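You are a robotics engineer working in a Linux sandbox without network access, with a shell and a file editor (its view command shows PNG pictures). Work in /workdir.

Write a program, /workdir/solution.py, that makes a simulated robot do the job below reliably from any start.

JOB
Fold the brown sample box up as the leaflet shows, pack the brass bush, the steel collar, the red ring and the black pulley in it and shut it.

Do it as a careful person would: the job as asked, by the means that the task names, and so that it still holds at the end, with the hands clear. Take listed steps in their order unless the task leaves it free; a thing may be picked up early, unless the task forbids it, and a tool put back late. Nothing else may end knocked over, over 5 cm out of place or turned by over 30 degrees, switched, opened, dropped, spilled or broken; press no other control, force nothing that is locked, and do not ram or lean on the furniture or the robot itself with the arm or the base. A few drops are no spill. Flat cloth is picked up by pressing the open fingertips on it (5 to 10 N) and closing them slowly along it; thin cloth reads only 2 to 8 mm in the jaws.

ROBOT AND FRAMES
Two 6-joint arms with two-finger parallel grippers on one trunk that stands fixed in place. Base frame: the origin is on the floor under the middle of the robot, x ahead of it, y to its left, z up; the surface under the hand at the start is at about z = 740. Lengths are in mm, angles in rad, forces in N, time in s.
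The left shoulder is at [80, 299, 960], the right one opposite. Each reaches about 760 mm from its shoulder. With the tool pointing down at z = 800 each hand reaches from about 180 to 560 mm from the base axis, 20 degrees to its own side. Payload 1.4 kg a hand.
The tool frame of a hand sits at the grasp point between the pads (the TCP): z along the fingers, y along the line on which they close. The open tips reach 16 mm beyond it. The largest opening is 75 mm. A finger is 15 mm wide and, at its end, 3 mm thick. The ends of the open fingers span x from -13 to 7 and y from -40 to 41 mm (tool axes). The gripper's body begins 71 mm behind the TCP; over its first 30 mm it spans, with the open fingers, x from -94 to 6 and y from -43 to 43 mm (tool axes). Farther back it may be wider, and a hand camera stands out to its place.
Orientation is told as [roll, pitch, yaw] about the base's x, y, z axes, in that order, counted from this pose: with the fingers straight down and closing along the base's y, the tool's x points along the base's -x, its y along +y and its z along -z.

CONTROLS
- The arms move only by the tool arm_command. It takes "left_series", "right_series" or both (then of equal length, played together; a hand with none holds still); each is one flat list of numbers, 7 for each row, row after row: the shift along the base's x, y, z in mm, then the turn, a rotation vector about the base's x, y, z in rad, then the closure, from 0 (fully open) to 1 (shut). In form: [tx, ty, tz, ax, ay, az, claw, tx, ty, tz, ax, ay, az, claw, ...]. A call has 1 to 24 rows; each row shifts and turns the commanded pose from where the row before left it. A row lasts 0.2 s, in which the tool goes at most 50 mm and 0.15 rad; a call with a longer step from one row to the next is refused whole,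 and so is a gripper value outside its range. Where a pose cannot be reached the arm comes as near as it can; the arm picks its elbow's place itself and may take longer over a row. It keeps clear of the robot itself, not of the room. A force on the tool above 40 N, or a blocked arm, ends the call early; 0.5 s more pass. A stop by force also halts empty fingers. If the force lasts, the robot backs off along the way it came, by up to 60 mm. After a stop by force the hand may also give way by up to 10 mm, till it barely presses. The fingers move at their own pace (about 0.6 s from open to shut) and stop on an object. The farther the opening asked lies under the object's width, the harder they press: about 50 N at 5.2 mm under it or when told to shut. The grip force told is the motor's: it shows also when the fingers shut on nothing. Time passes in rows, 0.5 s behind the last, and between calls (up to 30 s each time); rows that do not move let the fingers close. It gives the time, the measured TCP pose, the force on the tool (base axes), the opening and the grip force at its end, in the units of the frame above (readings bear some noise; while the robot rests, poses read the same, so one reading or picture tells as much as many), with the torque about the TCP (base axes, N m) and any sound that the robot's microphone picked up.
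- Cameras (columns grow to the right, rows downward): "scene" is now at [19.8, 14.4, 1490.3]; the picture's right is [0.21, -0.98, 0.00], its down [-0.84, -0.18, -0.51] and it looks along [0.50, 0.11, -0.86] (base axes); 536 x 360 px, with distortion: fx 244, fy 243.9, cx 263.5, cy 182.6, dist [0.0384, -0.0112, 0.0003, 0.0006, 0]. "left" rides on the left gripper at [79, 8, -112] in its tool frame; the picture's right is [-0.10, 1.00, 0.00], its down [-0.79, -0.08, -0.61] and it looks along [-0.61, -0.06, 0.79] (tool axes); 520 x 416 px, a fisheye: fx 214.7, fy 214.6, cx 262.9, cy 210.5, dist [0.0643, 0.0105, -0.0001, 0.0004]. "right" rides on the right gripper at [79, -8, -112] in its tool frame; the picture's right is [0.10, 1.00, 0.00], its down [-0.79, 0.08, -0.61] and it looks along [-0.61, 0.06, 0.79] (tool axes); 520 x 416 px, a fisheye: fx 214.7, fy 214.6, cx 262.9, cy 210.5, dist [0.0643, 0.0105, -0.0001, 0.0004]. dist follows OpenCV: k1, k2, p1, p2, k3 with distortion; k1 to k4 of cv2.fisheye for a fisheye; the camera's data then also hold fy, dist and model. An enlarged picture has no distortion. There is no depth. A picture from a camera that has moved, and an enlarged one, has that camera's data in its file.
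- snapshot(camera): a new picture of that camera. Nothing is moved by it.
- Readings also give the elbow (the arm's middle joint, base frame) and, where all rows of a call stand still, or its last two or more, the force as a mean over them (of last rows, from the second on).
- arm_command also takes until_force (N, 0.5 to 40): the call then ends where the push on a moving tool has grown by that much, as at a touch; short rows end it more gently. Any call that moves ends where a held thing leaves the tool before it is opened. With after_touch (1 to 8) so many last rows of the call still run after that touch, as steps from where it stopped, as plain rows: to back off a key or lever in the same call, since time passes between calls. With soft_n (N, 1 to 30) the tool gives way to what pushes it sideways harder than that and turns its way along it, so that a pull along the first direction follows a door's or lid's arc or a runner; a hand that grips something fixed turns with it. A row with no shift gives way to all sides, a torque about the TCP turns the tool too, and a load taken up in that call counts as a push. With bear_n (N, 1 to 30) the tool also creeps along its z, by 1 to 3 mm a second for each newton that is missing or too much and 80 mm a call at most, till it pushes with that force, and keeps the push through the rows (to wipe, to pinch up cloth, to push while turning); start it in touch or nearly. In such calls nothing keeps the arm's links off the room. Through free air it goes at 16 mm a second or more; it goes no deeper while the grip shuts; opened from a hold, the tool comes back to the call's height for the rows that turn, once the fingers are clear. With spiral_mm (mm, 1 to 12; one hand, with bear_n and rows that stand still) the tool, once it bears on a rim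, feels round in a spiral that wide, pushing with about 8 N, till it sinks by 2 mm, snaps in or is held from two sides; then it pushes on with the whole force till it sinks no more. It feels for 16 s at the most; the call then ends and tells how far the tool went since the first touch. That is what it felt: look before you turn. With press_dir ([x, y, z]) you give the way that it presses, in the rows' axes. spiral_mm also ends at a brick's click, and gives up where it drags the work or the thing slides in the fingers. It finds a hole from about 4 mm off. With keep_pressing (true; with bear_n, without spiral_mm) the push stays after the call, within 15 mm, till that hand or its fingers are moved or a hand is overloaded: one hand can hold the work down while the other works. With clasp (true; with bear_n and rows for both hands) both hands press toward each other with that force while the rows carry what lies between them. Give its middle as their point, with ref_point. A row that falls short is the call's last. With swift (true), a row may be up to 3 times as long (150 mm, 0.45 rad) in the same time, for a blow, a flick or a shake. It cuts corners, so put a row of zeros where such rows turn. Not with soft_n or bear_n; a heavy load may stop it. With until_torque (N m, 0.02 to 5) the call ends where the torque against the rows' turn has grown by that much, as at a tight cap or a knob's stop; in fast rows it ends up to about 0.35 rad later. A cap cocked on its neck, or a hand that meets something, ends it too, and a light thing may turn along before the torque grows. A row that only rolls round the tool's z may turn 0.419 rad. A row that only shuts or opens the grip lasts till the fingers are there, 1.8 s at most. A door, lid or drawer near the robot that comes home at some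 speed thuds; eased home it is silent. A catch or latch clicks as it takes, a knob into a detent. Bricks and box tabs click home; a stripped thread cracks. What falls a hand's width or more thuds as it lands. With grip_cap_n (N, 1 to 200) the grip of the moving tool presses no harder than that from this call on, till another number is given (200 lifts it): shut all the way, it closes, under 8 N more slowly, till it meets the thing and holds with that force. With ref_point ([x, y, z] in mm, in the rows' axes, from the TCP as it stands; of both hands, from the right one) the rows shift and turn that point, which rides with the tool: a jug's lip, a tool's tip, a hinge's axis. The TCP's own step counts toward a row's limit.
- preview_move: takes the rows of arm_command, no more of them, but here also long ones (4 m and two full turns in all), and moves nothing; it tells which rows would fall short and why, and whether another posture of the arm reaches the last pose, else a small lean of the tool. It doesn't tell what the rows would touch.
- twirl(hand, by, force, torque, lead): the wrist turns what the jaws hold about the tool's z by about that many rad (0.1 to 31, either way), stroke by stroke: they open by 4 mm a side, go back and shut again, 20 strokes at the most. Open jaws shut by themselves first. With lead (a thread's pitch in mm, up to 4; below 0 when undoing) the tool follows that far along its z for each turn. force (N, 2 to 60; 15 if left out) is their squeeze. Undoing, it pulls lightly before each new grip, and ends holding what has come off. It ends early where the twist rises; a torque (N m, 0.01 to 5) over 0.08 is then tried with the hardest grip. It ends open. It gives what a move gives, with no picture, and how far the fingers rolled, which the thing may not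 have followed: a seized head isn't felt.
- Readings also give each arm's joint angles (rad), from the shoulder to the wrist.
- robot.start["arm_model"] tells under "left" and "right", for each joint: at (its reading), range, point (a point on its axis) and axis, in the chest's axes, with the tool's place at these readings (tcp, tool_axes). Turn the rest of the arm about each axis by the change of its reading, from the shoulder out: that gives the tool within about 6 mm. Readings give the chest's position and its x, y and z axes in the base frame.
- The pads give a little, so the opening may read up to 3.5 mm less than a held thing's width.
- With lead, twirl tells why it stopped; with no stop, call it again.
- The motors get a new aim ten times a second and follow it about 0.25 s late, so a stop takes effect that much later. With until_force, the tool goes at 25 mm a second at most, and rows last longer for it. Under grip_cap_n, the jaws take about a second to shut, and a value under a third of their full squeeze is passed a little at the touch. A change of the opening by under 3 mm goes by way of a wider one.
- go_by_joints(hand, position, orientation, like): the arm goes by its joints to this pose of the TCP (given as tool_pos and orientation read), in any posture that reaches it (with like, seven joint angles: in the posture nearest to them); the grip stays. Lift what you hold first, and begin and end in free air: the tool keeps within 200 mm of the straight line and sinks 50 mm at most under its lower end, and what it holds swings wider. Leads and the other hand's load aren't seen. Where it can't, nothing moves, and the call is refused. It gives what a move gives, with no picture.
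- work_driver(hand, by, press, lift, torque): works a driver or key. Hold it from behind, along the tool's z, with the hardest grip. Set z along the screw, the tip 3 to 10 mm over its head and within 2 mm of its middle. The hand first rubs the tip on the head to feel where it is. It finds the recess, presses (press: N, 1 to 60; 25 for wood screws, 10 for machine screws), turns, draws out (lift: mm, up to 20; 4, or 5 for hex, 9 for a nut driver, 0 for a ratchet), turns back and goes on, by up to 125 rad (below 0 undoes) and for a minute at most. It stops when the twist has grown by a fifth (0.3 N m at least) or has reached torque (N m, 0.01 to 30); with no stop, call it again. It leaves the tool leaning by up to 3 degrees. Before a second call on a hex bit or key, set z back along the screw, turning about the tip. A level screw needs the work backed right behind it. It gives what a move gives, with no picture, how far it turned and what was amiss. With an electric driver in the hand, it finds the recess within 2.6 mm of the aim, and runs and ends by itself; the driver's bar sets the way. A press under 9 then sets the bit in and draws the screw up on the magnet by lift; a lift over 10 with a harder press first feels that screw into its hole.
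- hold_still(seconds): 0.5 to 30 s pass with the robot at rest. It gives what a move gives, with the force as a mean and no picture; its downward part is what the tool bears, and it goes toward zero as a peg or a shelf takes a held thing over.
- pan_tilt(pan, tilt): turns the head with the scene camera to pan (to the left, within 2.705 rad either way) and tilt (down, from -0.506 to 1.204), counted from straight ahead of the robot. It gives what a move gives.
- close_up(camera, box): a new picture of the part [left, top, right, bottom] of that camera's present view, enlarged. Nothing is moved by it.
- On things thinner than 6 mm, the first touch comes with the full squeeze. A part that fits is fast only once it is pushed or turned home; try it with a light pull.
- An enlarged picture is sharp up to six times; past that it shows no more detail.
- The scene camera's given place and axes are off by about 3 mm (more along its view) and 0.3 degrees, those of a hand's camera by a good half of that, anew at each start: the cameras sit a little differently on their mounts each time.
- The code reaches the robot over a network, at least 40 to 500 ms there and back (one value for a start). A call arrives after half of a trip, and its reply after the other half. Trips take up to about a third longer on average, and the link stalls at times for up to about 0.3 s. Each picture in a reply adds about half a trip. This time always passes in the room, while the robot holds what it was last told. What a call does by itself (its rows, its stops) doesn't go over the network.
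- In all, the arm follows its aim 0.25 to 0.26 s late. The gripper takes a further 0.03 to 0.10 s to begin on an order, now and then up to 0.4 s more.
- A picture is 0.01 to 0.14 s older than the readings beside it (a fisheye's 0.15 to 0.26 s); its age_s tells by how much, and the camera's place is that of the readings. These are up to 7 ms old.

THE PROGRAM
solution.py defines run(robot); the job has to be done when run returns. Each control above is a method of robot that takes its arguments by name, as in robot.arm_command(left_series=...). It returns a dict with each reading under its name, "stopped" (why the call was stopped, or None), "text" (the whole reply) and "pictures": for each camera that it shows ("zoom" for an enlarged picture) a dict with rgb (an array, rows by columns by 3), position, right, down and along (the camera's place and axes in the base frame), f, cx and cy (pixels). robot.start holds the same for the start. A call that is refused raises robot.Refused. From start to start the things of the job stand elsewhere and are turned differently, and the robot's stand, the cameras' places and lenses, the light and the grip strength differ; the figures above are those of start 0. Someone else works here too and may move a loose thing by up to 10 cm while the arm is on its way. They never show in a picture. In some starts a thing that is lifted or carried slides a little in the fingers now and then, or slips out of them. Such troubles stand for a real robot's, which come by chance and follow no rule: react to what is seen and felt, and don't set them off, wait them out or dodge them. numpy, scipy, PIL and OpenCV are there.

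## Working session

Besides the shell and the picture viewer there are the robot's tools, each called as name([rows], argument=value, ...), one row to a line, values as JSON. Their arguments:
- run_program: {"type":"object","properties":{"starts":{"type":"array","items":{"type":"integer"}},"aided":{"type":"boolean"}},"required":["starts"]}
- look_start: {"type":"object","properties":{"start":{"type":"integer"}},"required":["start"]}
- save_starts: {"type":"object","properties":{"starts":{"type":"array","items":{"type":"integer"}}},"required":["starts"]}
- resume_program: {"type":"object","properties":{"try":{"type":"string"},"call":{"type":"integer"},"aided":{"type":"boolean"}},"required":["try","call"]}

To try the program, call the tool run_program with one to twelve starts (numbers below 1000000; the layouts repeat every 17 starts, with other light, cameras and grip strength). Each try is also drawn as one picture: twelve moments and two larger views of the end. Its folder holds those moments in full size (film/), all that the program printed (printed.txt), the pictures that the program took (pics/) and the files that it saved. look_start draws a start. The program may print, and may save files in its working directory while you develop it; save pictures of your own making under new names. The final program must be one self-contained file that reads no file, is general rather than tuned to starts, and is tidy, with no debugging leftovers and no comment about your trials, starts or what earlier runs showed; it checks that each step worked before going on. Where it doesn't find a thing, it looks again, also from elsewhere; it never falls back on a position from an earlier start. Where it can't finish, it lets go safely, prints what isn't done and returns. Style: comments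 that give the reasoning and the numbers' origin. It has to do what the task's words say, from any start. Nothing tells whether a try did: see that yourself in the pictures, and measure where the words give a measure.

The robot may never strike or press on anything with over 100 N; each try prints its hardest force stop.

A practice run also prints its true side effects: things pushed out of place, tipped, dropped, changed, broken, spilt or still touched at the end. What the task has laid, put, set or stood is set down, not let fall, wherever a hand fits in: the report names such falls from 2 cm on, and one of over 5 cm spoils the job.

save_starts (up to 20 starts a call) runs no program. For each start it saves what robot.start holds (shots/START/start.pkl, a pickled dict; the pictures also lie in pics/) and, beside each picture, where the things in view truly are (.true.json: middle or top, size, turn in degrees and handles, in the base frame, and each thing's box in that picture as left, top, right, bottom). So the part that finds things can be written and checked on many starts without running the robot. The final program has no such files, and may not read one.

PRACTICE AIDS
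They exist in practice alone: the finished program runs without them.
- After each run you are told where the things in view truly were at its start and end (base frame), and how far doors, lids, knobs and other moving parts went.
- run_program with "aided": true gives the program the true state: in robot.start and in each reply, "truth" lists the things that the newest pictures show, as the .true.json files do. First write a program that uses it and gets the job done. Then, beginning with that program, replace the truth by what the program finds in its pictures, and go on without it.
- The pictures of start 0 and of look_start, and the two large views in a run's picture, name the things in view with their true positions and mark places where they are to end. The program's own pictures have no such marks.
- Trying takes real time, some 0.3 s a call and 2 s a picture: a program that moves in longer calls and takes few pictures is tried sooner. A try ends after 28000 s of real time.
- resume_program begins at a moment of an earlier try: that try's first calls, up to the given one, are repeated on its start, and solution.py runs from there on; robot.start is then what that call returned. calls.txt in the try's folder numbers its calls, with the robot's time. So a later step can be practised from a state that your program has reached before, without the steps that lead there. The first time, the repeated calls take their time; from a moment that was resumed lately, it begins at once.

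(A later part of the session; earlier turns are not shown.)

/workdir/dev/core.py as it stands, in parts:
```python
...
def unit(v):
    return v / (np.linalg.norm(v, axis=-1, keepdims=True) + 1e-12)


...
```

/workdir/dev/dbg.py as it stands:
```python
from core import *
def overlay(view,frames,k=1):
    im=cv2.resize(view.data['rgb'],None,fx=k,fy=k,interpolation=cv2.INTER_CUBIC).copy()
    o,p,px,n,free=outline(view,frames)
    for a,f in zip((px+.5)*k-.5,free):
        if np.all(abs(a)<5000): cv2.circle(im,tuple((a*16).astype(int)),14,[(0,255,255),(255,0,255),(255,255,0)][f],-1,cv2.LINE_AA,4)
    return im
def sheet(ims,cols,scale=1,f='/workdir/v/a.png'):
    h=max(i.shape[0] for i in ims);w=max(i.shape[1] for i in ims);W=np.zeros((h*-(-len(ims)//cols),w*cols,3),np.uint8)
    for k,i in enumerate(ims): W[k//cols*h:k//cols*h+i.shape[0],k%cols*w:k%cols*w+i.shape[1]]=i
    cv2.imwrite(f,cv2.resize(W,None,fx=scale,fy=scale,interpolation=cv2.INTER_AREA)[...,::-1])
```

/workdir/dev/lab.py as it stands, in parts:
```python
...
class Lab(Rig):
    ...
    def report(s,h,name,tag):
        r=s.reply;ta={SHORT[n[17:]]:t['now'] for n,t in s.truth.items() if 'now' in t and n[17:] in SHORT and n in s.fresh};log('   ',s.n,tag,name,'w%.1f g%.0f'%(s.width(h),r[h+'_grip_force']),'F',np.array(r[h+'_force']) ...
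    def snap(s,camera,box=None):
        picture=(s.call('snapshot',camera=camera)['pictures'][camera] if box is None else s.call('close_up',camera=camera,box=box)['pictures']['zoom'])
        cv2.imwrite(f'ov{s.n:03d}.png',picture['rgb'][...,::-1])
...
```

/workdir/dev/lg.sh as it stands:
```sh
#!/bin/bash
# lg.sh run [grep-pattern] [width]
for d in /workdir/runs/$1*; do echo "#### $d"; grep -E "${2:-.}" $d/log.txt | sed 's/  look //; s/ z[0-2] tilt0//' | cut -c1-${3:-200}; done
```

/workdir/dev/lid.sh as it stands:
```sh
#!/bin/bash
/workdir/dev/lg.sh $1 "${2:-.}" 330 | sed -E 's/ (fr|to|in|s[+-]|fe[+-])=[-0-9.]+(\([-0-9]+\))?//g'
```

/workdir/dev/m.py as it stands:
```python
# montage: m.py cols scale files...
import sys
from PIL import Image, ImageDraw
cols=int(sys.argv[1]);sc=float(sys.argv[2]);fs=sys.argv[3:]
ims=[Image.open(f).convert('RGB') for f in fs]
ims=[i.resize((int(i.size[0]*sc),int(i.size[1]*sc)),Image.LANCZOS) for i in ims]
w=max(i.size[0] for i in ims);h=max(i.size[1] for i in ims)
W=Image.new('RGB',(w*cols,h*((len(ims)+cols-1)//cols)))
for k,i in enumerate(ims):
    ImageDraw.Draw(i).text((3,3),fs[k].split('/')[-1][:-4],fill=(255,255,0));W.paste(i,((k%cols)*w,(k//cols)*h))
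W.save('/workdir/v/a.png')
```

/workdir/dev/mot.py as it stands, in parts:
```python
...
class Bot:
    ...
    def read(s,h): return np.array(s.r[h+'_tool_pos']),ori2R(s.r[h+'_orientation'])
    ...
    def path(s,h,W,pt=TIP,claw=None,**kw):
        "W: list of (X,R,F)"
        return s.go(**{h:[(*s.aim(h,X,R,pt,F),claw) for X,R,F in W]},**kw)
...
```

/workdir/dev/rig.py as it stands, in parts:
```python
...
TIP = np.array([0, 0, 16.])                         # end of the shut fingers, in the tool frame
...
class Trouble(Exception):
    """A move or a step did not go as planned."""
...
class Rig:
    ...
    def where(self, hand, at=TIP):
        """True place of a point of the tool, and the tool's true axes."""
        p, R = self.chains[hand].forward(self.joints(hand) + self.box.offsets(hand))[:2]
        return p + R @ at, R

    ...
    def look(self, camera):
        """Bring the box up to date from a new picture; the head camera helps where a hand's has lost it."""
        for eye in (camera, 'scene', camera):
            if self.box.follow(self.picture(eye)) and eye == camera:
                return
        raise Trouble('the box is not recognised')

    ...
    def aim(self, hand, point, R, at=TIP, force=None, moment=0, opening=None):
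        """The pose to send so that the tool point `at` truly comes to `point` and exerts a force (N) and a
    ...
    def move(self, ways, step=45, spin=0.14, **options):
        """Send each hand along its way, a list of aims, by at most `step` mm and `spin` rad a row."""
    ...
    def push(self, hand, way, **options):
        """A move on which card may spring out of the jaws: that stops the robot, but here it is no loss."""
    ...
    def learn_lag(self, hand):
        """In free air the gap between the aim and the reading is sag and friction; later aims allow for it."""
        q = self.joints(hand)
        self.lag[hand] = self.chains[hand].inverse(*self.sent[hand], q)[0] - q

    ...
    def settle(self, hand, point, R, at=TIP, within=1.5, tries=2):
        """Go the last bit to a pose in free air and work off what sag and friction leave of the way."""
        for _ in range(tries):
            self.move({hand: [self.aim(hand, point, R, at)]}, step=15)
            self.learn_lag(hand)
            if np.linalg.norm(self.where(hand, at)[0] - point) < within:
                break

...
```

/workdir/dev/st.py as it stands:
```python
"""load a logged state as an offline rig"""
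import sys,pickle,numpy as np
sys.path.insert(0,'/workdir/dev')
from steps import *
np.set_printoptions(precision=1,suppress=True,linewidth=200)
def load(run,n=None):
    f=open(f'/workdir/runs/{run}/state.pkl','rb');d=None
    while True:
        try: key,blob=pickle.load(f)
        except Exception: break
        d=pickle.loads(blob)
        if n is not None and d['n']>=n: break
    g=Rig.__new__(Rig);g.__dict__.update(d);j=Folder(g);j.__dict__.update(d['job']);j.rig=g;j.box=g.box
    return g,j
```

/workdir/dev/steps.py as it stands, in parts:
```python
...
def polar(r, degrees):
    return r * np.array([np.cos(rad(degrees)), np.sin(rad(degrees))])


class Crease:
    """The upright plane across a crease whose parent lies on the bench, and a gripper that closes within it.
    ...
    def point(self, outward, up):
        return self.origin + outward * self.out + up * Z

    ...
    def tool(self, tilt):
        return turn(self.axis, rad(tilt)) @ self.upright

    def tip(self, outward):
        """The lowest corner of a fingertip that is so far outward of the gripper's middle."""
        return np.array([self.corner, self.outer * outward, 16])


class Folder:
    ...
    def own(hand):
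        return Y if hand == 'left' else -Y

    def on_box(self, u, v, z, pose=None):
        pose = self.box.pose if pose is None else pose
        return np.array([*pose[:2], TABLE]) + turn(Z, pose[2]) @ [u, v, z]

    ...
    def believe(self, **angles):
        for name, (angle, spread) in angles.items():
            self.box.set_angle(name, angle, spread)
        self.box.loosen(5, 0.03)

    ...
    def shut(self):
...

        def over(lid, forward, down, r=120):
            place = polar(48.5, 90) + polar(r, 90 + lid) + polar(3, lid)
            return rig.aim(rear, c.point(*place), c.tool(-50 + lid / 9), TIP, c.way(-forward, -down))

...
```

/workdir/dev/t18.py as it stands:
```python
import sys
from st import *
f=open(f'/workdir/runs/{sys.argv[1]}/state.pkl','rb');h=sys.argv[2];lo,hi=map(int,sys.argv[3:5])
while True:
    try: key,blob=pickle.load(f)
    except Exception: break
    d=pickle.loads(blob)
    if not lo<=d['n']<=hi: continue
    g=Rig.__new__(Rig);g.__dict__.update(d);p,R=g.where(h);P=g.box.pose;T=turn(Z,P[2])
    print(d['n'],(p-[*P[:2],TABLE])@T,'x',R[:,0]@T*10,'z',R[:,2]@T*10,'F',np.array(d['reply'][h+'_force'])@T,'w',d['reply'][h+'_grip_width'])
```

```bash
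cd /workdir; dev/lid.sh 068; python3 dev/m.py 3 1 $(ls runs/068_start1/ov* | tail -9); cd dev; python3 t18.py 068_start1 right 438 460
```

```text
#### /workdir/runs/068_start1
resumed 0.47 /workdir/runs/067_start1/state.pkl call 432
right 1.00 269 d0 #434 t697 box 384,-4,184 (true 388,1,184) ba=28(28) fl=81(80) be+=85(82) w+=81(79) be-=84(82) w-=81(79)
left 1.00 168 d0 #436 t700 box 385,-1,183 (true 388,1,184) ba=27(28) fl=81(80) be+=84(82) w+=81(79) be-=84(82) w-=80(79)
    439 pinched front w8.6 g57 F [-2.8  1.2  1. ] M [-1.4  0.3  0.3]
    443 upright lid w0.0 g44 F [ 1.3 -1.5  0. ] M [0.  0.1 0. ] li=10.2 fl=79.7 w+=79.2 ba=90.4 w-=79.1
    445 over lid w0.0 g44 F [ 0.6 -1.1  1.3] M [-0.1 -0.1  0.2] li=27.9 fl=79.7 w+=79.2 ba=90.4 w-=79.1
    448 alone lid w0.0 g43 F [-0.6 -0.7  0.7] M [0.3 0.2 0.1] li=11.0 fl=79.7 w+=79.2 ba=52.1 be+=86.2 be-=86.2
    450 down 38 lid w0.0 g43 F [-0.4  0.3 -0.1] M [ 0.1  0.  -0.1] li=11.3 fl=79.7 w+=79.2 ba=51.7 w-=79.0 be+=86.2 be-=86.2
    452 down 46 lid w0.0 g43 F [-0.3 -0.5  0.1] M [0.1 0.  0.1] li=11.1 fl=79.7 w+=79.2 ba=51.5 w-=79.0 be+=86.1 be-=86.1
    454 down 54 lid w0.0 g43 F [-0.9 -0.6  0.2] M [-0.1  0.3  0.2] li=11.1 fl=79.7 w+=79.2 ba=51.4 w-=79.0 be+=86.1 be-=86.1
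    456 down 62 lid w0.0 g43 F [-2.2 -1.5  0.6] M [ 0.2 -0.2  0.4] li=11.2 fl=79.7 w+=79.2 ba=52.5 w-=79.0 be+=86.2 be-=86.2
left 0.44 35 d133 #457 t722 box 385,-1,183 (true 374,166,185) ba=89(52) li=60(11) fl=81(80) be+=90(86) w+=86(79) be-=90(86) w-=86(79)
scene 0.44 91 d133 #458 t722 box 385,-1,183 (true 374,166,185) ba=89(52) li=60(11) fl=81(80) be+=90(86) w+=86(79) be-=90(86) w-=86(79)
left 0.39 35 d133 #459 t722 box 385,-1,183 (true 374,166,185) ba=89(52) li=60(11) fl=81(80) be+=90(86) w+=86(79) be-=90(86) w-=86(79)
Traceback (most recent call last):
  File "/workdir/dev/lab.py", line 73, in run
    try: f(g,job)
  File "solution.py", line 7, in run
    j.shut()
  File "/workdir/dev/steps.py", line 551, in shut
    rig.look(lead)
  File "/workdir/dev/rig.py", line 60, in look
    raise Trouble('the box is not recognised')
rig.Trouble: the box is not recognised
END #459 t722 box 385,-1,183 (true 374,166,185) ba=89(52) li=60(11) fl=81(80) be+=90(86) w+=86(79) be-=90(86) w-=86(79)
438 [ -2.9 212.  221.2] x [10.   0.   0.1] z [ 0.1 -4.4 -9. ] F [ 1.6  0.4 -0.1] w 0.0
439 [ -2.9 212.  221.2] x [10.   0.   0.1] z [ 0.1 -4.4 -9. ] F [-0.  -0.6 -0.2] w 0.0
440 [ -2.9 212.  221.2] x [10.   0.   0.1] z [ 0.1 -4.4 -9. ] F [ 1.2  0.  -0.5] w 0.0
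441 [ -4.1 241.8  70. ] x [10.   0.  -0.2] z [-0.1 -7.6 -6.5] F [-1.2  0.1 -0.6] w 0.0
442 [ -3.7  55.7 172.2] x [10.   0.1 -0.1] z [ 0.  -7.8 -6.2] F [-1.2  1.6  0. ] w 0.0
443 [ -3.7  55.7 172.2] x [10.   0.1 -0.1] z [ 0.  -7.8 -6.2] F [-1.2  1.6  0. ] w 0.0
444 [ -3.3  21.4 158.8] x [10.   0.1 -0.1] z [-0.  -7.4 -6.8] F [-0.5  1.1  1.3] w 0.0
445 [ -3.3  21.4 158.8] x [10.   0.1 -0.1] z [-0.  -7.4 -6.8] F [-0.5  1.1  1.3] w 0.0
446 [ -3.2  21.3 158.9] x [10.   0.1 -0.1] z [-0.  -7.4 -6.8] F [-0.5  1.3  0.9] w 0.0
447 [ -3.1  21.3 158.7] x [10.   0.1 -0.1] z [-0.  -7.4 -6.8] F [0.6 0.7 0.7] w 0.0
448 [ -3.1  21.3 158.7] x [10.   0.1 -0.1] z [-0.  -7.4 -6.8] F [0.6 0.7 0.7] w 0.0
449 [ -0.1   6.2 140.5] x [10.   0.1  0. ] z [ 0.1 -7.1 -7. ] F [ 0.4 -0.3 -0.1] w 0.0
450 [ -0.1   6.2 140.5] x [10.   0.1  0. ] z [ 0.1 -7.1 -7. ] F [ 0.4 -0.3 -0.1] w 0.0
451 [ -0.4  -8.  130.5] x [10.   0.1 -0. ] z [ 0.  -7.  -7.2] F [0.3 0.5 0.1] w 0.0
452 [ -0.4  -8.  130.5] x [10.   0.1 -0. ] z [ 0.  -7.  -7.2] F [0.3 0.5 0.1] w 0.0
453 [  0.5 -18.  117.1] x [10.   0.1  0.1] z [ 0.1 -6.9 -7.2] F [0.9 0.5 0.2] w 0.0
454 [  0.5 -18.  117.1] x [10.   0.1  0.1] z [ 0.1 -6.9 -7.2] F [0.9 0.5 0.2] w 0.0
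455 [ -0.6 -28.6 104.6] x [10.  0.  0.] z [ 0.1 -6.8 -7.4] F [2.3 1.4 0.6] w 0.0
456 [ -0.6 -28.6 104.6] x [10.  0.  0.] z [ 0.1 -6.8 -7.4] F [2.3 1.4 0.6] w 0.0
457 [ -0.6 -28.6 104.6] x [10.  0.  0.] z [ 0.1 -6.8 -7.4] F [2.3 1.4 0.6] w 0.0
458 [ -0.6 -28.6 104.6] x [10.  0.  0.] z [ 0.1 -6.8 -7.4] F [2.3 1.4 0.6] w 0.0
459 [ -0.6 -28.6 104.6] x [10.  0.  0.] z [ 0.1 -6.8 -7.4] F [2.3 1.4 0.6] w 0.0
```

```bash
cd /workdir
python3 - <<'E'
s=open('dev/steps.py').read()
a=s.index("        def over(lid, forward");
s=s[:a]+'''        rig.move({rear: [self.over(18, 2, 1), self.over(28, 1.5, 2)]}, step=12)
        self.shut2()

    def over(self, lid, forward, down, r=120):
        c = Crease(self.rig, 'back', -X)
        place = polar(48.5, 90) + polar(r, 90 + lid) + polar(3, lid)
        return self.rig.aim(self.rear, c.point(*place), c.tool(-50 + lid / 9), TIP, c.way(-forward, -down))

    def shut2(self):
        rig, lead, rear = self.rig, self.lead, self.rear
        f = Crease(rig, 'front', -X)
        way = [(1.5, 30, 0, 9), (1.5, 32, -8, 20), (1.5, 38, -28, 26), (1.5, 40, -50, 26)]
        rig.push(lead, [rig.aim(lead, f.point(*p[:2]), f.tool(p[2]), f.tip(p[3] / 2), -f.out, opening=p[3]) for p in way], step=8, spin=0.1)
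        rig.snap('scene'); rig.report(rear, 'lid', 'stop')
        for a in (38, 46, 52, 58):
            rig.move({rear: [self.over(a, 1, 2)]}, step=8)
            rig.snap('scene'); rig.report(rear, 'lid', 'down %d' % a)
        rig.move({lead: [rig.aim(lead, f.point(30, 62), f.tool(-50), opening=26), rig.aim(lead, f.point(35, 95), f.tool(-50), opening=0)]}, step=15)
        rig.learn_lag(lead)
        self.believe(back=(89, 2), lid=(56, 6), **{'back ear' + k: (90, 1) for k in '+-'}, **{'wing' + k: (83, 3) for k in '+-'})
        rig.look(lead)
'''
open('dev/steps.py','w').write(s)
E
cat > solution.py <<'E'
import sys
sys.path.insert(0,'/workdir/dev')
from lab import *
from steps import *
@guarded
def run(g,j):
    j.shut2()
    g.snap('scene',[210,140,330,240])
E
grep -n "" runs/068_start1/calls.txt | sed -n '441,446p'
```

```text
441:441 711.2 s snapshot
442:442 712.8 s arm_command
443:443 712.9 s snapshot
444:444 714.4 s arm_command
445:445 716.6 s arm_command
446:446 716.8 s snapshot
```

resume_program(try="068_start1", call=443, aided=true)

```text
start 1: the program ran to its end; ended at 724 s after 13 calls; force stops 0; side effects: sample box lid is still touched; picture: runs/069_start1/film.png
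truly, at the start (base frame, mm): brown sample box middle [422.0, 85.0, 741.0], turned 154.0 degrees; brass bush middle [466.0, 335.0, 750.0], turned 19.0 degrees; brown sample box inside top [421.0, 84.0, 743.0], turned 154.0 degrees; steel collar middle [650.0, -270.0, 748.0], turned -135.0 degrees; red ring middle [504.0, -323.0, 749.0], turned 139.0 degrees; black pulley middle [615.0, 423.0, 749.0], turned 102.0 degrees; brown sample box lid middle [337.0, -92.0, 741.0], turned to -0.0 degrees (shut 90.0, open 0.0); brown sample box lid flap middle [298.0, -174.0, 741.0], turned to 0.0 degrees (shut 90.0, open 0.0); brown sample box right lid wing middle [241.0, -49.0, 741.0], turned to 0.0 degrees (shut 90.0, open 0.0); brown sample box back wall middle [378.0, -6.0, 741.0], turned to -0.0 degrees (shut 90.0, open 0.0); brown sample box left lid wing middle [431.0, -140.0, 741.0], turned to 0.0 degrees (shut 90.0, open 0.0); brown sample box right back ear middle [275.0, 45.0, 741.0], turned to 0.0 degrees (shut 90.0, open 0.0); brown sample box left back ear middle [483.0, -55.0, 741.0], turned to 0.0 degrees (shut 90.0, open 0.0); brown sample box right side middle [318.0, 135.0, 741.0], turned to 0.0 degrees (shut 90.0, open 0.0); brown sample box left side middle [526.0, 35.0, 741.0], turned to 0.0 degrees (shut 90.0, open 0.0); brown sample box front wall middle [466.0, 176.0, 741.0], turned to -0.0 degrees (shut 90.0, open 0.0)
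truly, at the end (base frame, mm): brown sample box middle [388.0, 28.0, 741.0], turned -176.0 degrees; brass bush middle [466.0, 335.0, 750.0], turned 19.0 degrees; brown sample box inside top [388.0, 26.0, 743.0], turned -176.0 degrees; steel collar middle [650.0, -270.0, 748.0], turned -135.0 degrees; red ring middle [504.0, -323.0, 749.0], turned 139.0 degrees; black pulley middle [615.0, 423.0, 749.0], turned 102.0 degrees; brown sample box lid middle [390.0, 0.0, 842.0], turned to 41.9 degrees (shut 90.0, open 0.0); brown sample box lid flap middle [385.0, 65.0, 885.0], turned to 79.7 degrees (shut 90.0, open 0.0); brown sample box wall top middle [383.0, 101.0, 790.0], turned to 78.6 degrees (shut 90.0, open 0.0); brown sample box front wall middle [383.0, 104.0, 766.0], turned to 89.5 degrees (shut 90.0, open 0.0); brown sample box inner wall middle [383.0, 97.0, 767.0], turned to 100.4 degrees (shut 90.0, open 0.0); brown sample box right lid wing middle [298.0, 8.0, 833.0], turned to 77.1 degrees (shut 90.0, open 0.0); brown sample box left lid wing middle [480.0, 22.0, 833.0], turned to 77.0 degrees (shut 90.0, open 0.0); brown sample box back wall middle [394.0, -48.0, 766.0], turned to 90.5 degrees (shut 90.0, open 0.0); brown sample box right back ear middle [329.0, -50.0, 766.0], turned to 90.1 degrees (shut 90.0, open 0.0); brown sample box left back ear middle [459.0, -40.0, 766.0], turned to 90.1 degrees (shut 90.0, open 0.0)
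truly, parts that move: brown sample box lid turns from 90 (shut) to 0 (open) degrees: -0 at the start, -1.7 to 42 on the way, 41.9 at the end; brown sample box lid flap turns from 90 (shut) to 0 (open) degrees: 0 at the start, 0 to 79.7 on the way, 79.7 at the end; brown sample box right lid wing turns from 90 (shut) to 0 (open) degrees: 0 at the start, 0 to 79.2 on the way, 77.1 at the end; brown sample box back wall turns from 90 (shut) to 0 (open) degrees: -0 at the start, -0 to 90.6 on the way, 90.5 at the end; brown sample box left lid wing turns from 90 (shut) to 0 (open) degrees: 0 at the start, 0 to 79.1 on the way, 77 at the end; brown sample box right back ear turns from 90 (shut) to 0 (open) degrees: 0 at the start, 0 to 90.1 on the way, 90.1 at the end; brown sample box left back ear turns from 90 (shut) to 0 (open) degrees: 0 at the start, 0 to 90.1 on the way, 90.1 at the end; brown sample box right side turns from 90 (shut) to 0 (open) degrees: 0 at the start, 0 to 88.8 on the way, 88.5 at the end
```

```bash
cd /workdir; dev/lid.sh 069; python3 dev/m.py 3 1 $(ls runs/069_start1/ov* | tail -6); cd dev; python3 t18.py 069_start1 right 438 460
```

```text
#### /workdir/runs/069_start1
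resumed 0.83 /workdir/runs/068_start1/state.pkl call 445
    447 stop lid w0.0 g43 F [-0.6 -0.8  1. ] M [0.4 0.1 0. ] li=26.9 fl=79.7 w+=79.2 ba=90.5 w-=79.0
    449 down 38 lid w0.0 g43 F [-0.4 -1.1  0.8] M [ 0.4 -0.1 -0.1] li=37.0 fl=79.7 w+=79.2 ba=90.5 w-=79.0
    451 down 46 lid w0.0 g44 F [-1.1 -3.6  4. ] M [-0.2 -0.3  0.2] li=41.7 fl=79.7 w+=78.8 ba=90.5 w-=78.7
    453 down 52 lid w0.0 g43 F [-1.6 -5.6  7.3] M [-0.2  0.2  0.1] li=41.9 fl=79.7 w+=78.1 ba=90.6 w-=78.0
    455 down 58 lid w0.0 g44 F [-3.  -6.4 11.1] M [ 0.5 -0.1 -0.1] li=42.0 fl=79.7 w+=77.6 ba=90.6 w-=77.5
left 0.96 184 d1 #457 t724 box 385,30,185 (true 388,28,184) ba=89(90) li=44(42) fl=79(80) be+=90(90) w+=81(77) be-=90(90) w-=82(77)
END #458 t724 box 385,30,185 (true 388,28,184) ba=89(90) li=44(42) fl=79(80) be+=90(90) w+=81(77) be-=90(90) w-=82(77)
445 [ -3.3  20.9 158.7] x [10.   0.1 -0.1] z [-0.  -7.4 -6.8] F [-0.8  1.5  2.1] w 0.0
446 [ -3.4  21.2 158.5] x [10.   0.1 -0.1] z [-0.  -7.4 -6.8] F [0.6 0.8 1. ] w 0.0
447 [ -3.4  21.2 158.5] x [10.   0.1 -0.1] z [-0.  -7.4 -6.8] F [0.6 0.8 1. ] w 0.0
448 [ -3.6   5.5 146.8] x [10.   0.  -0.1] z [-0.1 -7.2 -6.9] F [0.5 1.1 0.8] w 0.0
449 [ -3.6   5.5 146.8] x [10.   0.  -0.1] z [-0.1 -7.2 -6.9] F [0.5 1.1 0.8] w 0.0
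450 [ -3.2  -4.6 141.5] x [10.  0. -0.] z [ 0.  -7.1 -7. ] F [1.3 3.5 4. ] w 0.0
451 [ -3.2  -4.6 141.5] x [10.  0. -0.] z [ 0.  -7.1 -7. ] F [1.3 3.5 4. ] w 0.0
452 [ -3.4 -13.  144.3] x [10. -0.  0.] z [-0.  -7.2 -6.9] F [1.9 5.5 7.3] w 0.0
453 [ -3.4 -13.  144.3] x [10. -0.  0.] z [-0.  -7.2 -6.9] F [1.9 5.5 7.3] w 0.0
454 [ -3.7 -27.3 149. ] x [10. -0.  0.] z [ 0.  -7.4 -6.7] F [ 3.4  6.2 11.1] w 0.0
455 [ -3.7 -27.3 149. ] x [10. -0.  0.] z [ 0.  -7.4 -6.7] F [ 3.4  6.2 11.1] w 0.0
456 [ -5.5 -28.6 138.1] x [10.  -0.  -0.1] z [-0.1 -7.3 -6.9] F [0.7 3.1 6.2] w 0.0
457 [ -3.1   2.8 138. ] x [10.  -0.2 -0.1] z [-0.2 -7.3 -6.8] F [0.7 3.1 6.2] w 0.0
458 [ -3.1   2.8 138. ] x [10.  -0.2 -0.1] z [-0.2 -7.3 -6.8] F [0.7 3.1 6.2] w 0.0
```

```bash
cd /workdir; python3 dev/m.py 2 1.4 runs/069_start1/ov457.png runs/069_start1/ov458.png
```

```text
(no output)
```

View /workdir/v/a.png

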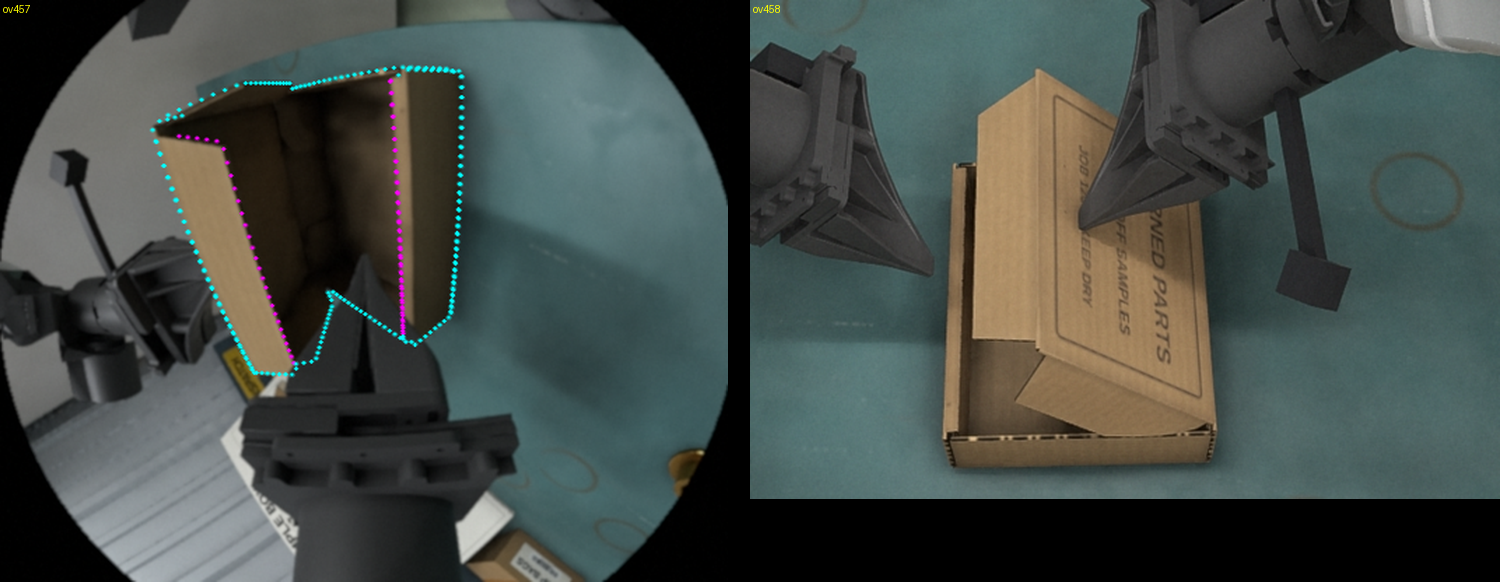

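```bash
cd /workdir; python3 - <<'E'
s=open('dev/steps.py').read()
a=s.index("        for a in (38, 46, 52, 58):")
s=s[:a]+'''        rig.move({rear: [self.over(38, 1, 2)]}, step=8)
        self.shut3()

    def lid_by_touch(self, r=120):
        return deg(np.arccos(np.clip((self.rig.where(self.rear)[0][2] - TABLE - 52) / r, -1, 1)))

    def tuck_wing(self, k):
        """The wings spring out and land on the side walls. Nudged in, one stays in while the other bears the lid."""
        rig, hand, sign = self.rig, self.lead, int(k + '1')
        if k == self.far:
            R, at = Crease(rig, 'front', -X).tool(-50), np.array([6, 0, 14.])
        else:
            R, at = Crease(rig, 'side' + k, self.own(hand), pitch=30).tool(-20), TIP

        def beside(u, ahead=0):
            return self.on_box(sign * u, -8 - ahead, 100 + ahead / 3), R, at

        rig.move({hand: [rig.aim(hand, *beside(112, 90)), rig.aim(hand, *beside(112, 20))]})
        rig.learn_lag(hand)
        rig.look(hand)
        rig.settle(hand, *beside(106), tries=1)
        rig.move({hand: [rig.aim(hand, *beside(86), force=unit(beside(0)[0] - beside(1)[0]))]}, step=5)
        rig.snap('scene'); rig.report(hand, 'lid', 'wing' + k)
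        rig.move({hand: [rig.aim(hand, *beside(104))]}, step=4)
        rig.move({hand: [rig.aim(hand, *beside(112, 20)), rig.aim(hand, *beside(112, 90))]})
        rig.snap('scene'); rig.report(self.rear, 'lid', 'left %.1f' % self.lid_by_touch())

    def shut3(self):
        rig, lead, rear = self.rig, self.lead, self.rear
        f = Crease(rig, 'front', -X)
        rig.move({rear: [self.over(42, 0.7, 4)]}, step=4)
        rig.snap('scene'); rig.report(rear, 'lid', 'landed %.1f' % self.lid_by_touch())
        rig.move({lead: [rig.aim(lead, f.point(25, 62), f.tool(-50), opening=26), rig.aim(lead, f.point(35, 110), f.tool(-50), opening=0)]}, step=15)
        self.believe(back=(90, 1), lid=(42, 2), **{'back ear' + k: (90, 1) for k in '+-'})
        for k in (self.far, self.near):
            self.tuck_wing(k)
        for a in (48, 54):
            rig.move({rear: [self.over(a, 0.7, 2)]}, step=6)
            rig.snap('scene'); rig.report(rear, 'lid', 'down %d %.1f' % (a, self.lid_by_touch()))
'''
open('dev/steps.py','w').write(s)
E
cat > solution.py <<'E'
import sys
sys.path.insert(0,'/workdir/dev')
from lab import *
from steps import *
@guarded
def run(g,j):
    j.shut3()
    g.snap('scene',[210,140,330,240])
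E
sed -n '443,449p' runs/069_start1/calls.txt
```

```text
443 712.9 s snapshot
444 716.2 s arm_command
445 716.3 s snapshot
446 717.6 s arm_command
447 717.8 s snapshot
448 719.1 s arm_command
449 719.2 s snapshot
```

resume_program(try="069_start1", call=447, aided=true)

```text
start 1: the program ran to its end; ended at 744 s after 24 calls; force stops 0; side effects: sample box lid is still touched; picture: runs/070_start1/film.png
truly, at the start (base frame, mm): brown sample box middle [422.0, 85.0, 741.0], turned 154.0 degrees; brass bush middle [466.0, 335.0, 750.0], turned 19.0 degrees; brown sample box inside top [421.0, 84.0, 743.0], turned 154.0 degrees; steel collar middle [650.0, -270.0, 748.0], turned -135.0 degrees; red ring middle [504.0, -323.0, 749.0], turned 139.0 degrees; black pulley middle [615.0, 423.0, 749.0], turned 102.0 degrees; brown sample box lid middle [337.0, -92.0, 741.0], turned to -0.0 degrees (shut 90.0, open 0.0); brown sample box lid flap middle [298.0, -174.0, 741.0], turned to 0.0 degrees (shut 90.0, open 0.0); brown sample box right lid wing middle [241.0, -49.0, 741.0], turned to 0.0 degrees (shut 90.0, open 0.0); brown sample box back wall middle [378.0, -6.0, 741.0], turned to -0.0 degrees (shut 90.0, open 0.0); brown sample box left lid wing middle [431.0, -140.0, 741.0], turned to 0.0 degrees (shut 90.0, open 0.0); brown sample box right back ear middle [275.0, 45.0, 741.0], turned to 0.0 degrees (shut 90.0, open 0.0); brown sample box left back ear middle [483.0, -55.0, 741.0], turned to 0.0 degrees (shut 90.0, open 0.0); brown sample box right side middle [318.0, 135.0, 741.0], turned to 0.0 degrees (shut 90.0, open 0.0); brown sample box left side middle [526.0, 35.0, 741.0], turned to 0.0 degrees (shut 90.0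, open 0.0); brown sample box front wall middle [466.0, 176.0, 741.0], turned to -0.0 degrees (shut 90.0, open 0.0)
truly, at the end (base frame, mm): brown sample box middle [389.0, 34.0, 741.0], turned -176.0 degrees; brass bush middle [466.0, 335.0, 750.0], turned 19.0 degrees; brown sample box inside top [389.0, 32.0, 743.0], turned -176.0 degrees; steel collar middle [650.0, -270.0, 748.0], turned -135.0 degrees; red ring middle [504.0, -323.0, 749.0], turned 139.0 degrees; black pulley middle [615.0, 423.0, 749.0], turned 102.0 degrees; brown sample box lid middle [391.0, 6.0, 843.0], turned to 41.5 degrees (shut 90.0, open 0.0); brown sample box lid flap middle [386.0, 70.0, 885.0], turned to 79.6 degrees (shut 90.0, open 0.0); brown sample box right lid wing middle [300.0, 14.0, 833.0], turned to 79.2 degrees (shut 90.0, open 0.0); brown sample box left lid wing middle [480.0, 28.0, 833.0], turned to 78.9 degrees (shut 90.0, open 0.0); brown sample box back wall middle [395.0, -42.0, 766.0], turned to 90.5 degrees (shut 90.0, open 0.0); brown sample box wall top middle [383.0, 107.0, 790.0], turned to 78.8 degrees (shut 90.0, open 0.0); brown sample box right back ear middle [330.0, -44.0, 766.0], turned to 90.0 degrees (shut 90.0, open 0.0); brown sample box left back ear middle [460.0, -34.0, 766.0], turned to 90.0 degrees (shut 90.0, open 0.0); brown sample box right side middle [297.0, 27.0, 766.0], turned to 88.7 degrees (shut 90.0, open 0.0); brown sample box inner wall middle [384.0, 104.0, 767.0], turned to 100.2 degrees (shut 90.0, open 0.0)
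truly, parts that move: brown sample box lid turns from 90 (shut) to 0 (open) degrees: -0 at the start, -0 to 41.6 on the way, 41.5 at the end; brown sample box lid flap turns from 90 (shut) to 0 (open) degrees: 0 at the start, 0 to 79.7 on the way, 79.6 at the end; brown sample box right lid wing turns from 90 (shut) to 0 (open) degrees: 0 at the start, 0 to 88.7 on the way, 79.2 at the end; brown sample box back wall turns from 90 (shut) to 0 (open) degrees: -0 at the start, -0 to 90.5 on the way, 90.5 at the end; brown sample box left lid wing turns from 90 (shut) to 0 (open) degrees: 0 at the start, 0 to 90 on the way, 78.9 at the end; brown sample box right back ear turns from 90 (shut) to 0 (open) degrees: 0 at the start, 0 to 90 on the way, 90 at the end; brown sample box left back ear turns from 90 (shut) to 0 (open) degrees: 0 at the start, 0 to 90 on the way, 90 at the end; brown sample box right side turns from 90 (shut) to 0 (open) degrees: 0 at the start, 0 to 88.8 on the way, 88.7 at the end
```

```bash
cd /workdir; dev/lid.sh 070; python3 dev/m.py 3 1 $(ls runs/070_start1/ov* | tail -9); cd dev; python3 t18.py 070_start1 left 438 480 | cut -c1-28,66-100
```

```text
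#### /workdir/runs/070_start1
resumed 0.6 /workdir/runs/069_start1/state.pkl call 449
    451 landed 44.8 lid w0.0 g43 F [ 0.  -1.   3.3] M [ 0.6  0.1 -0.1] li=41.6 fl=79.7 w+=79.1 ba=90.4 w-=78.9
left 0.99 88 d0 #454 t723 box 387,1,183 (true 388,0,184) ba=90(90) li=42(42) fl=81(80) be+=90(90) w+=81(79) be-=90(90) w-=80(78)
    457 wing- lid w0.0 g39 F [ 2.4 -0.1 -0.4] M [ 0.2  0.3 -0.1] li=41.2 fl=79.7 w+=78.5 ba=90.5 w-=90.0 be+=90.0 be-=90.0
    460 left 45.3 lid w0.0 g44 F [-0.2 -0.9  1.2] M [ 0.9  0.3 -0.1] li=41.2 fl=79.7 w+=78.5 ba=90.5 w-=79.4 be+=90.0 be-=90.0
left 0.98 170 d0 #462 t734 box 386,2,183 (true 387,2,184) ba=90(90) li=41(41) fl=81(80) be+=90(90) w+=81(78) be-=90(90) w-=80(79)
    465 wing+ lid w0.0 g40 F [-2.1  1.1  0.9] M [0.1 0.3 0.4] li=39.8 fl=79.7 w+=88.7 ba=90.5 w-=79.4 be+=90.0 be-=90.0
    468 left 46.1 lid w0.0 g44 F [-0.9 -1.2  1.5] M [ 0.2  0.  -0.2] li=39.6 fl=79.7 w+=79.7 ba=90.5 w-=79.4 be+=90.0 be-=90.0
    470 down 48 49.4 lid w0.0 g43 F [-0.7 -0.6  0.5] M [0.3 0.1 0. ] li=39.8 fl=79.6 w+=79.6 ba=90.5 w-=79.3 be+=90.0 be-=90.0
    472 down 54 52.2 lid w0.0 g44 F [-1.5 -1.8  2.5] M [-0.1  0.3 -0.1] li=41.5 fl=79.6 w+=79.2 ba=90.5 w-=78.9 be+=90.0 be-=90.0
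END #473 t743 box 386,2,183 (true 389,34,184) ba=90(90) li=41(42) fl=81(80) be+=90(90) w+=81(79) be-=90(90) w-=80(79)
449 [ -0.8 -71.8  47.8] x [12 -0.1  0.7] w 26.5
450 [ -0.7 -71.7  48. ] x [16 -0.1 -0.7] w 26.5
451 [ -0.7 -71.7  48. ] x [16 -0.1 -0.7] w 26.5
452 [   2.8 -114.7  102.8] xF [0.7 1.  0.2] w 0.0
453 [-116.3  -28.3  105. ] xF [ 3.9 -0.   0.3] w 0.0
454 [-113.8  -27.   103. ] xF [ 3.9 -0.   0.3] w 0.0
455 [-113.9   -7.6   99.9] xF [1.3 0.5 0.1] w 0.0
456 [-92.   -9.2  88.9] x [1-2.4  0.2 -0.4] w 0.0
457 [-92.   -9.2  88.9] x [1-2.4  0.2 -0.4] w 0.0
458 [-109.9   -5.1   94.9] x 4.7 -0.5 -0.4] w 0.0
459 [-118.3  -97.9  118. ] xF [ 0.7  0.9 -0.4] w 0.0
460 [-118.3  -97.9  118. ] xF [ 0.7  0.9 -0.4] w 0.0
461 [110.9 -30.3 106.4] x [- 0.7 -1.5  0.4] w 0.0
462 [107.9 -29.2 107.1] x [- 0.7 -1.5  0.4] w 0.0
463 [106.6  -8.3  97.9] x [- 0.1 -1.  -0.3] w 0.0
464 [ 86.2  -7.1 100.2] x [- 2.  -1.2  0.9] w 0.0
465 [ 86.2  -7.1 100.2] x [- 2.  -1.2  0.9] w 0.0
466 [103.2  -4.8  98.3] x [--0.1 -0.3 -0.6] w 0.0
467 [110.4 -91.8 130.7] x [--0.1  1.7 -1.6] w 0.0
468 [110.4 -91.8 130.7] x [--0.1  1.7 -1.6] w 0.0
469 [110.4 -92.3 130.7] x [--1.   0.5  0.2] w 0.0
470 [110.4 -92.3 130.7] x [--1.   0.5  0.2] w 0.0
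471 [110.4 -92.4 130.7] x [--1.3  0.6 -0.4] w 0.0
472 [110.4 -92.4 130.7] x [--1.3  0.6 -0.4] w 0.0
473 [110.4 -92.4 130.7] x [--1.3  0.6 -0.4] w 0.0
```

```bash
cd /workdir; python3 - <<'E'
s=open('dev/steps.py').read()
s=s.replace("""        rig.move({rear: [self.over(42, 0.7, 4)]}, step=4)
""","""        rig.move({rear: [self.over(42, 0.5, 4)]}, step=4)
        rig.move({rear: [rig.aim(rear, *rig.where(rear), force=f.way(1, -9))]}, step=6)
""")
s=s.replace("""        for a in (48, 54):
            rig.move({rear: [self.over(a, 0.7, 2)]}, step=6)
            rig.snap('scene'); rig.report(rear, 'lid', 'down %d %.1f' % (a, self.lid_by_touch()))
""","")
open('dev/steps.py','w').write(s)
E
```

```text
(no output)
```

resume_program(try="069_start1", call=447, aided=true)

```text
start 1: the program ran to its end; ended at 743 s after 21 calls; force stops 0; side effects: sample box lid is still touched; picture: runs/071_start1/film.png
truly, at the start (base frame, mm): brown sample box middle [422.0, 85.0, 741.0], turned 154.0 degrees; brass bush middle [466.0, 335.0, 750.0], turned 19.0 degrees; brown sample box inside top [421.0, 84.0, 743.0], turned 154.0 degrees; steel collar middle [650.0, -270.0, 748.0], turned -135.0 degrees; red ring middle [504.0, -323.0, 749.0], turned 139.0 degrees; black pulley middle [615.0, 423.0, 749.0], turned 102.0 degrees; brown sample box lid middle [337.0, -92.0, 741.0], turned to -0.0 degrees (shut 90.0, open 0.0); brown sample box lid flap middle [298.0, -174.0, 741.0], turned to 0.0 degrees (shut 90.0, open 0.0); brown sample box right lid wing middle [241.0, -49.0, 741.0], turned to 0.0 degrees (shut 90.0, open 0.0); brown sample box back wall middle [378.0, -6.0, 741.0], turned to -0.0 degrees (shut 90.0, open 0.0); brown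 sample box left lid wing middle [431.0, -140.0, 741.0], turned to 0.0 degrees (shut 90.0, open 0.0); brown sample box right back ear middle [275.0, 45.0, 741.0], turned to 0.0 degrees (shut 90.0, open 0.0); brown sample box left back ear middle [483.0, -55.0, 741.0], turned to 0.0 degrees (shut 90.0, open 0.0); brown sample box right side middle [318.0, 135.0, 741.0], turned to 0.0 degrees (shut 90.0, open 0.0); brown sample box left side middle [526.0, 35.0, 741.0], turned to 0.0 degrees (shut 90.0, open 0.0); brown sample box front wall middle [466.0, 176.0, 741.0], turned to -0.0 degrees (shut 90.0, open 0.0)
truly, at the end (base frame, mm): brown sample box middle [383.0, 5.0, 741.0], turned -176.0 degrees; brass bush middle [466.0, 335.0, 750.0], turned 19.0 degrees; brown sample box inside top [383.0, 3.0, 743.0], turned -176.0 degrees; steel collar middle [650.0, -270.0, 748.0], turned -135.0 degrees; red ring middle [504.0, -323.0, 749.0], turned 139.0 degrees; black pulley middle [615.0, 423.0, 749.0], turned 102.0 degrees; brown sample box lid middle [385.0, -23.0, 842.0], turned to 41.8 degrees (shut 90.0, open 0.0); brown sample box lid flap middle [380.0, 41.0, 885.0], turned to 79.6 degrees (shut 90.0, open 0.0); brown sample box left lid wing middle [474.0, -1.0, 833.0], turned to 81.1 degrees (shut 90.0, open 0.0); brown sample box right lid wing middle [293.0, -15.0, 833.0], turned to 77.3 degrees (shut 90.0, open 0.0); brown sample box back wall middle [389.0, -72.0, 766.0], turned to 90.5 degrees (shut 90.0, open 0.0); brown sample box left back ear middle [454.0, -63.0, 766.0], turned to 90.0 degrees (shut 90.0, open 0.0); brown sample box wall top middle [377.0, 78.0, 790.0], turned to 78.7 degrees (shut 90.0, open 0.0); brown sample box right back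 ear middle [324.0, -73.0, 766.0], turned to 90.0 degrees (shut 90.0, open 0.0); brown sample box left side middle [475.0, 12.0, 766.0], turned to 88.7 degrees (shut 90.0, open 0.0); brown sample box inner wall middle [378.0, 74.0, 767.0], turned to 100.2 degrees (shut 90.0, open 0.0)
truly, parts that move: brown sample box lid turns from 90 (shut) to 0 (open) degrees: -0 at the start, -0 to 42 on the way, 41.8 at the end; brown sample box lid flap turns from 90 (shut) to 0 (open) degrees: 0 at the start, 0 to 79.7 on the way, 79.6 at the end; brown sample box right lid wing turns from 90 (shut) to 0 (open) degrees: 0 at the start, 0 to 79.2 on the way, 77.3 at the end; brown sample box back wall turns from 90 (shut) to 0 (open) degrees: -0 at the start, -0 to 90.5 on the way, 90.5 at the end; brown sample box left lid wing turns from 90 (shut) to 0 (open) degrees: 0 at the start, 0 to 88.5 on the way, 81.1 at the end; brown sample box right back ear turns from 90 (shut) to 0 (open) degrees: 0 at the start, 0 to 90 on the way, 90 at the end; brown sample box left back ear turns from 90 (shut) to 0 (open) degrees: 0 at the start, 0 to 90 on the way, 90 at the end; brown sample box right side turns from 90 (shut) to 0 (open) degrees: 0 at the start, 0 to 88.8 on the way, 88.6 at the end
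```

```bash
cd /workdir; dev/lid.sh 071; python3 dev/m.py 3 1 $(ls runs/071_start1/ov* | tail -6)
```

```text
#### /workdir/runs/071_start1
resumed 0.0 /workdir/runs/070_start1/state.pkl call 449
    452 landed 48.7 lid w0.0 g43 F [-1.7 -3.8  7.8] M [ 1.2 -0.5  0.3] li=41.8 fl=79.7 w+=78.4 ba=90.5 w-=78.3
left 0.99 87 d0 #455 t725 box 387,1,184 (true 388,0,184) ba=91(90) li=42(42) fl=81(80) be+=90(90) w+=81(78) be-=90(90) w-=80(78)
    458 wing- lid w0.0 g39 F [-0.6 -0.3 -0.6] M [ 0.4 -0.4  0. ] li=42.0 fl=79.6 w+=77.1 ba=90.5 w-=88.3 be+=90.0 be-=90.0
    461 left 54.9 lid w0.0 g43 F [-0.4 -1.4  5.6] M [0.1 0.1 0.2] li=41.9 fl=79.6 w+=76.7 ba=90.5 w-=81.6 be+=90.0 be-=90.0
left 0.94 155 d0 #463 t736 box 383,2,183 (true 383,4,184) ba=91(90) li=42(42) fl=80(80) be+=90(90) w+=81(76) be-=90(90) w-=80(82)
    466 wing+ lid w0.0 g40 F [-4.   2.   0.5] M [ 0.1  0.3 -0.3] li=41.8 fl=79.6 w+=77.1 ba=90.5 w-=81.3 be+=90.0 be-=90.0
    469 left 55.1 lid w0.0 g44 F [-0.2 -1.7  4.2] M [ 0.6  0.1 -0.2] li=41.8 fl=79.6 w+=77.3 ba=90.5 w-=81.1 be+=90.0 be-=90.0
END #470 t742 box 383,2,183 (true 383,5,184) ba=91(90) li=42(42) fl=80(80) be+=90(90) w+=81(77) be-=90(90) w-=80(81)
```

```bash
cd /workdir
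python3 - <<'E'
s=open('dev/steps.py').read()
a=s.index("    def lid_by_touch")
s=s[:a]+'''    def tuck_wings(self):
        """The wings spring out and land on the side walls. Nudged in, one stays in while the other bears the lid;
        that one is then held by friction, so the press on the lid is eased step by step till it slips in too."""
        rig, lead, rear = self.rig, self.lead, self.rear
        f = Crease(rig, 'front', -X)

        def press(force):
            rig.move({rear: [rig.aim(rear, spot, leant, force=force * f.way(0.3, -1))]}, step=8)

        def beside(u, ahead=0):
            return self.on_box(int(k + '1') * u, -16 - ahead, 92 + ahead / 3), R, at

        for attempt, k in enumerate((self.far, self.near) * 3):
            if k == self.far:
                R, at = f.tool(-50), np.array([6, 0, 14.])
            else:
                R, at = Crease(rig, 'side' + k, self.own(lead), pitch=30).tool(-20), TIP
            spot, leant = rig.where(rear)
            press(7)
            rig.move({lead: [rig.aim(lead, *beside(112, 85)), rig.aim(lead, *beside(112, 20))]})
            rig.learn_lag(lead)
            rig.look(lead)
            rig.settle(lead, *beside(108), tries=1)
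            rig.move({lead: [rig.aim(lead, *beside(88), force=(1 + (attempt > 0)) * unit(beside(0)[0] - beside(1)[0]))]}, step=5)
            for eased in (7, 5, 3.5, 2)[:1 + 3 * (attempt > 0)]:
                press(eased)
                rig.snap('scene'); rig.report(rear, 'lid', 'wing%s eased %.1f' % (k, eased))
                press(8)
                sunk = (rig.where(rear)[0] - spot) @ np.c_[f.out, -Z]
                rig.snap('scene'); rig.report(rear, 'lid', 'sunk %s' % sunk)
                if sunk.min() > 4:
                    break
            rig.move({lead: [rig.aim(lead, *beside(104))]}, step=4)
            rig.move({lead: [rig.aim(lead, *beside(112, 20)), rig.aim(lead, *beside(112, 85))]})
            if sunk.min() > 4:
                return
        raise Trouble('the wings do not go into the box')

    def shut3(self):
        rig, lead, rear = self.rig, self.lead, self.rear
        f = Crease(rig, 'front', -X)
        rig.move({rear: [self.over(42, 1, 4)]}, step=4)
        rig.move({lead: [rig.aim(lead, f.point(25, 62), f.tool(-50), opening=26), rig.aim(lead, f.point(35, 110), f.tool(-50), opening=0)]}, step=15)
        self.believe(back=(90, 1), lid=(42, 2), **{'back ear' + k: (90, 1) for k in '+-'})
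        self.tuck_wings()
        rig.snap('scene'); rig.report(rear, 'lid', 'tucked')
'''
open('dev/steps.py','w').write(s)
E
```

```text
(no output)
```

resume_program(try="069_start1", call=447, aided=true)

```text
start 1: the program ran to its end; ended at 845 s after 128 calls; force stops 0; side effects: sample box lid is still touched; picture: runs/072_start1/film.png
truly, at the start (base frame, mm): brown sample box middle [422.0, 85.0, 741.0], turned 154.0 degrees; brass bush middle [466.0, 335.0, 750.0], turned 19.0 degrees; brown sample box inside top [421.0, 84.0, 743.0], turned 154.0 degrees; steel collar middle [650.0, -270.0, 748.0], turned -135.0 degrees; red ring middle [504.0, -323.0, 749.0], turned 139.0 degrees; black pulley middle [615.0, 423.0, 749.0], turned 102.0 degrees; brown sample box lid middle [337.0, -92.0, 741.0], turned to -0.0 degrees (shut 90.0, open 0.0); brown sample box lid flap middle [298.0, -174.0, 741.0], turned to 0.0 degrees (shut 90.0, open 0.0); brown sample box right lid wing middle [241.0, -49.0, 741.0], turned to 0.0 degrees (shut 90.0, open 0.0); brown sample box back wall middle [378.0, -6.0, 741.0], turned to -0.0 degrees (shut 90.0, open 0.0); brown sample box left lid wing middle [431.0, -140.0, 741.0], turned to 0.0 degrees (shut 90.0, open 0.0); brown sample box right back ear middle [275.0, 45.0, 741.0], turned to 0.0 degrees (shut 90.0, open 0.0); brown sample box left back ear middle [483.0, -55.0, 741.0], turned to 0.0 degrees (shut 90.0, open 0.0); brown sample box right side middle [318.0, 135.0, 741.0], turned to 0.0 degrees (shut 90.0, open 0.0); brown sample box left side middle [526.0, 35.0, 741.0], turned to 0.0 degrees (shut 90.0, open 0.0); brown sample box front wall middle [466.0, 176.0,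 741.0], turned to -0.0 degrees (shut 90.0, open 0.0)
truly, at the end (base frame, mm): brown sample box middle [405.0, 25.0, 741.0], turned -180.0 degrees; brass bush middle [466.0, 335.0, 750.0], turned 19.0 degrees; brown sample box inside top [405.0, 23.0, 743.0], turned -180.0 degrees; steel collar middle [650.0, -270.0, 748.0], turned -135.0 degrees; red ring middle [504.0, -323.0, 749.0], turned 139.0 degrees; black pulley middle [615.0, 423.0, 749.0], turned 102.0 degrees; brown sample box lid middle [405.0, 3.0, 836.0], turned to 49.0 degrees (shut 90.0, open 0.0); brown sample box back wall middle [405.0, -52.0, 766.0], turned to 90.5 degrees (shut 90.0, open 0.0); brown sample box right lid wing middle [316.0, 16.0, 824.0], turned to 85.3 degrees (shut 90.0, open 0.0); brown sample box right back ear middle [340.0, -49.0, 766.0], turned to 90.0 degrees (shut 90.0, open 0.0); brown sample box lid flap middle [404.0, 73.0, 870.0], turned to 79.6 degrees (shut 90.0, open 0.0); brown sample box left back ear middle [470.0, -48.0, 766.0], turned to 90.0 degrees (shut 90.0, open 0.0); brown sample box left lid wing middle [504.0, 15.0, 828.0], turned to 47.0 degrees (shut 90.0, open 0.0); brown sample box right side middle [313.0, 24.0, 766.0], turned to 88.6 degrees (shut 90.0, open 0.0); brown sample box wall top middle [404.0, 98.0, 790.0], turned to 78.9 degrees (shut 90.0, open 0.0); brown sample box left side middle [497.0, 26.0, 766.0], turned to 88.6 degrees (shut 90.0, open 0.0)
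truly, parts that move: brown sample box lid turns from 90 (shut) to 0 (open) degrees: -0 at the start, -0 to 49.4 on the way, 49 at the end; brown sample box lid flap turns from 90 (shut) to 0 (open) degrees: 0 at the start, 0 to 79.7 on the way, 79.6 at the end; brown sample box right lid wing turns from 90 (shut) to 0 (open) degrees: 0 at the start, 0 to 95.9 on the way, 85.3 at the end; brown sample box back wall turns from 90 (shut) to 0 (open) degrees: -0 at the start, -0 to 90.5 on the way, 90.5 at the end; brown sample box left lid wing turns from 90 (shut) to 0 (open) degrees: 0 at the start, 0 to 79.1 on the way, 47 at the end; brown sample box right back ear turns from 90 (shut) to 0 (open) degrees: 0 at the start, 0 to 90.1 on the way, 90 at the end; brown sample box left back ear turns from 90 (shut) to 0 (open) degrees: 0 at the start, 0 to 90.1 on the way, 90 at the end; brown sample box right side turns from 90 (shut) to 0 (open) degrees: 0 at the start, 0 to 88.8 on the way, 88.6 at the end
```

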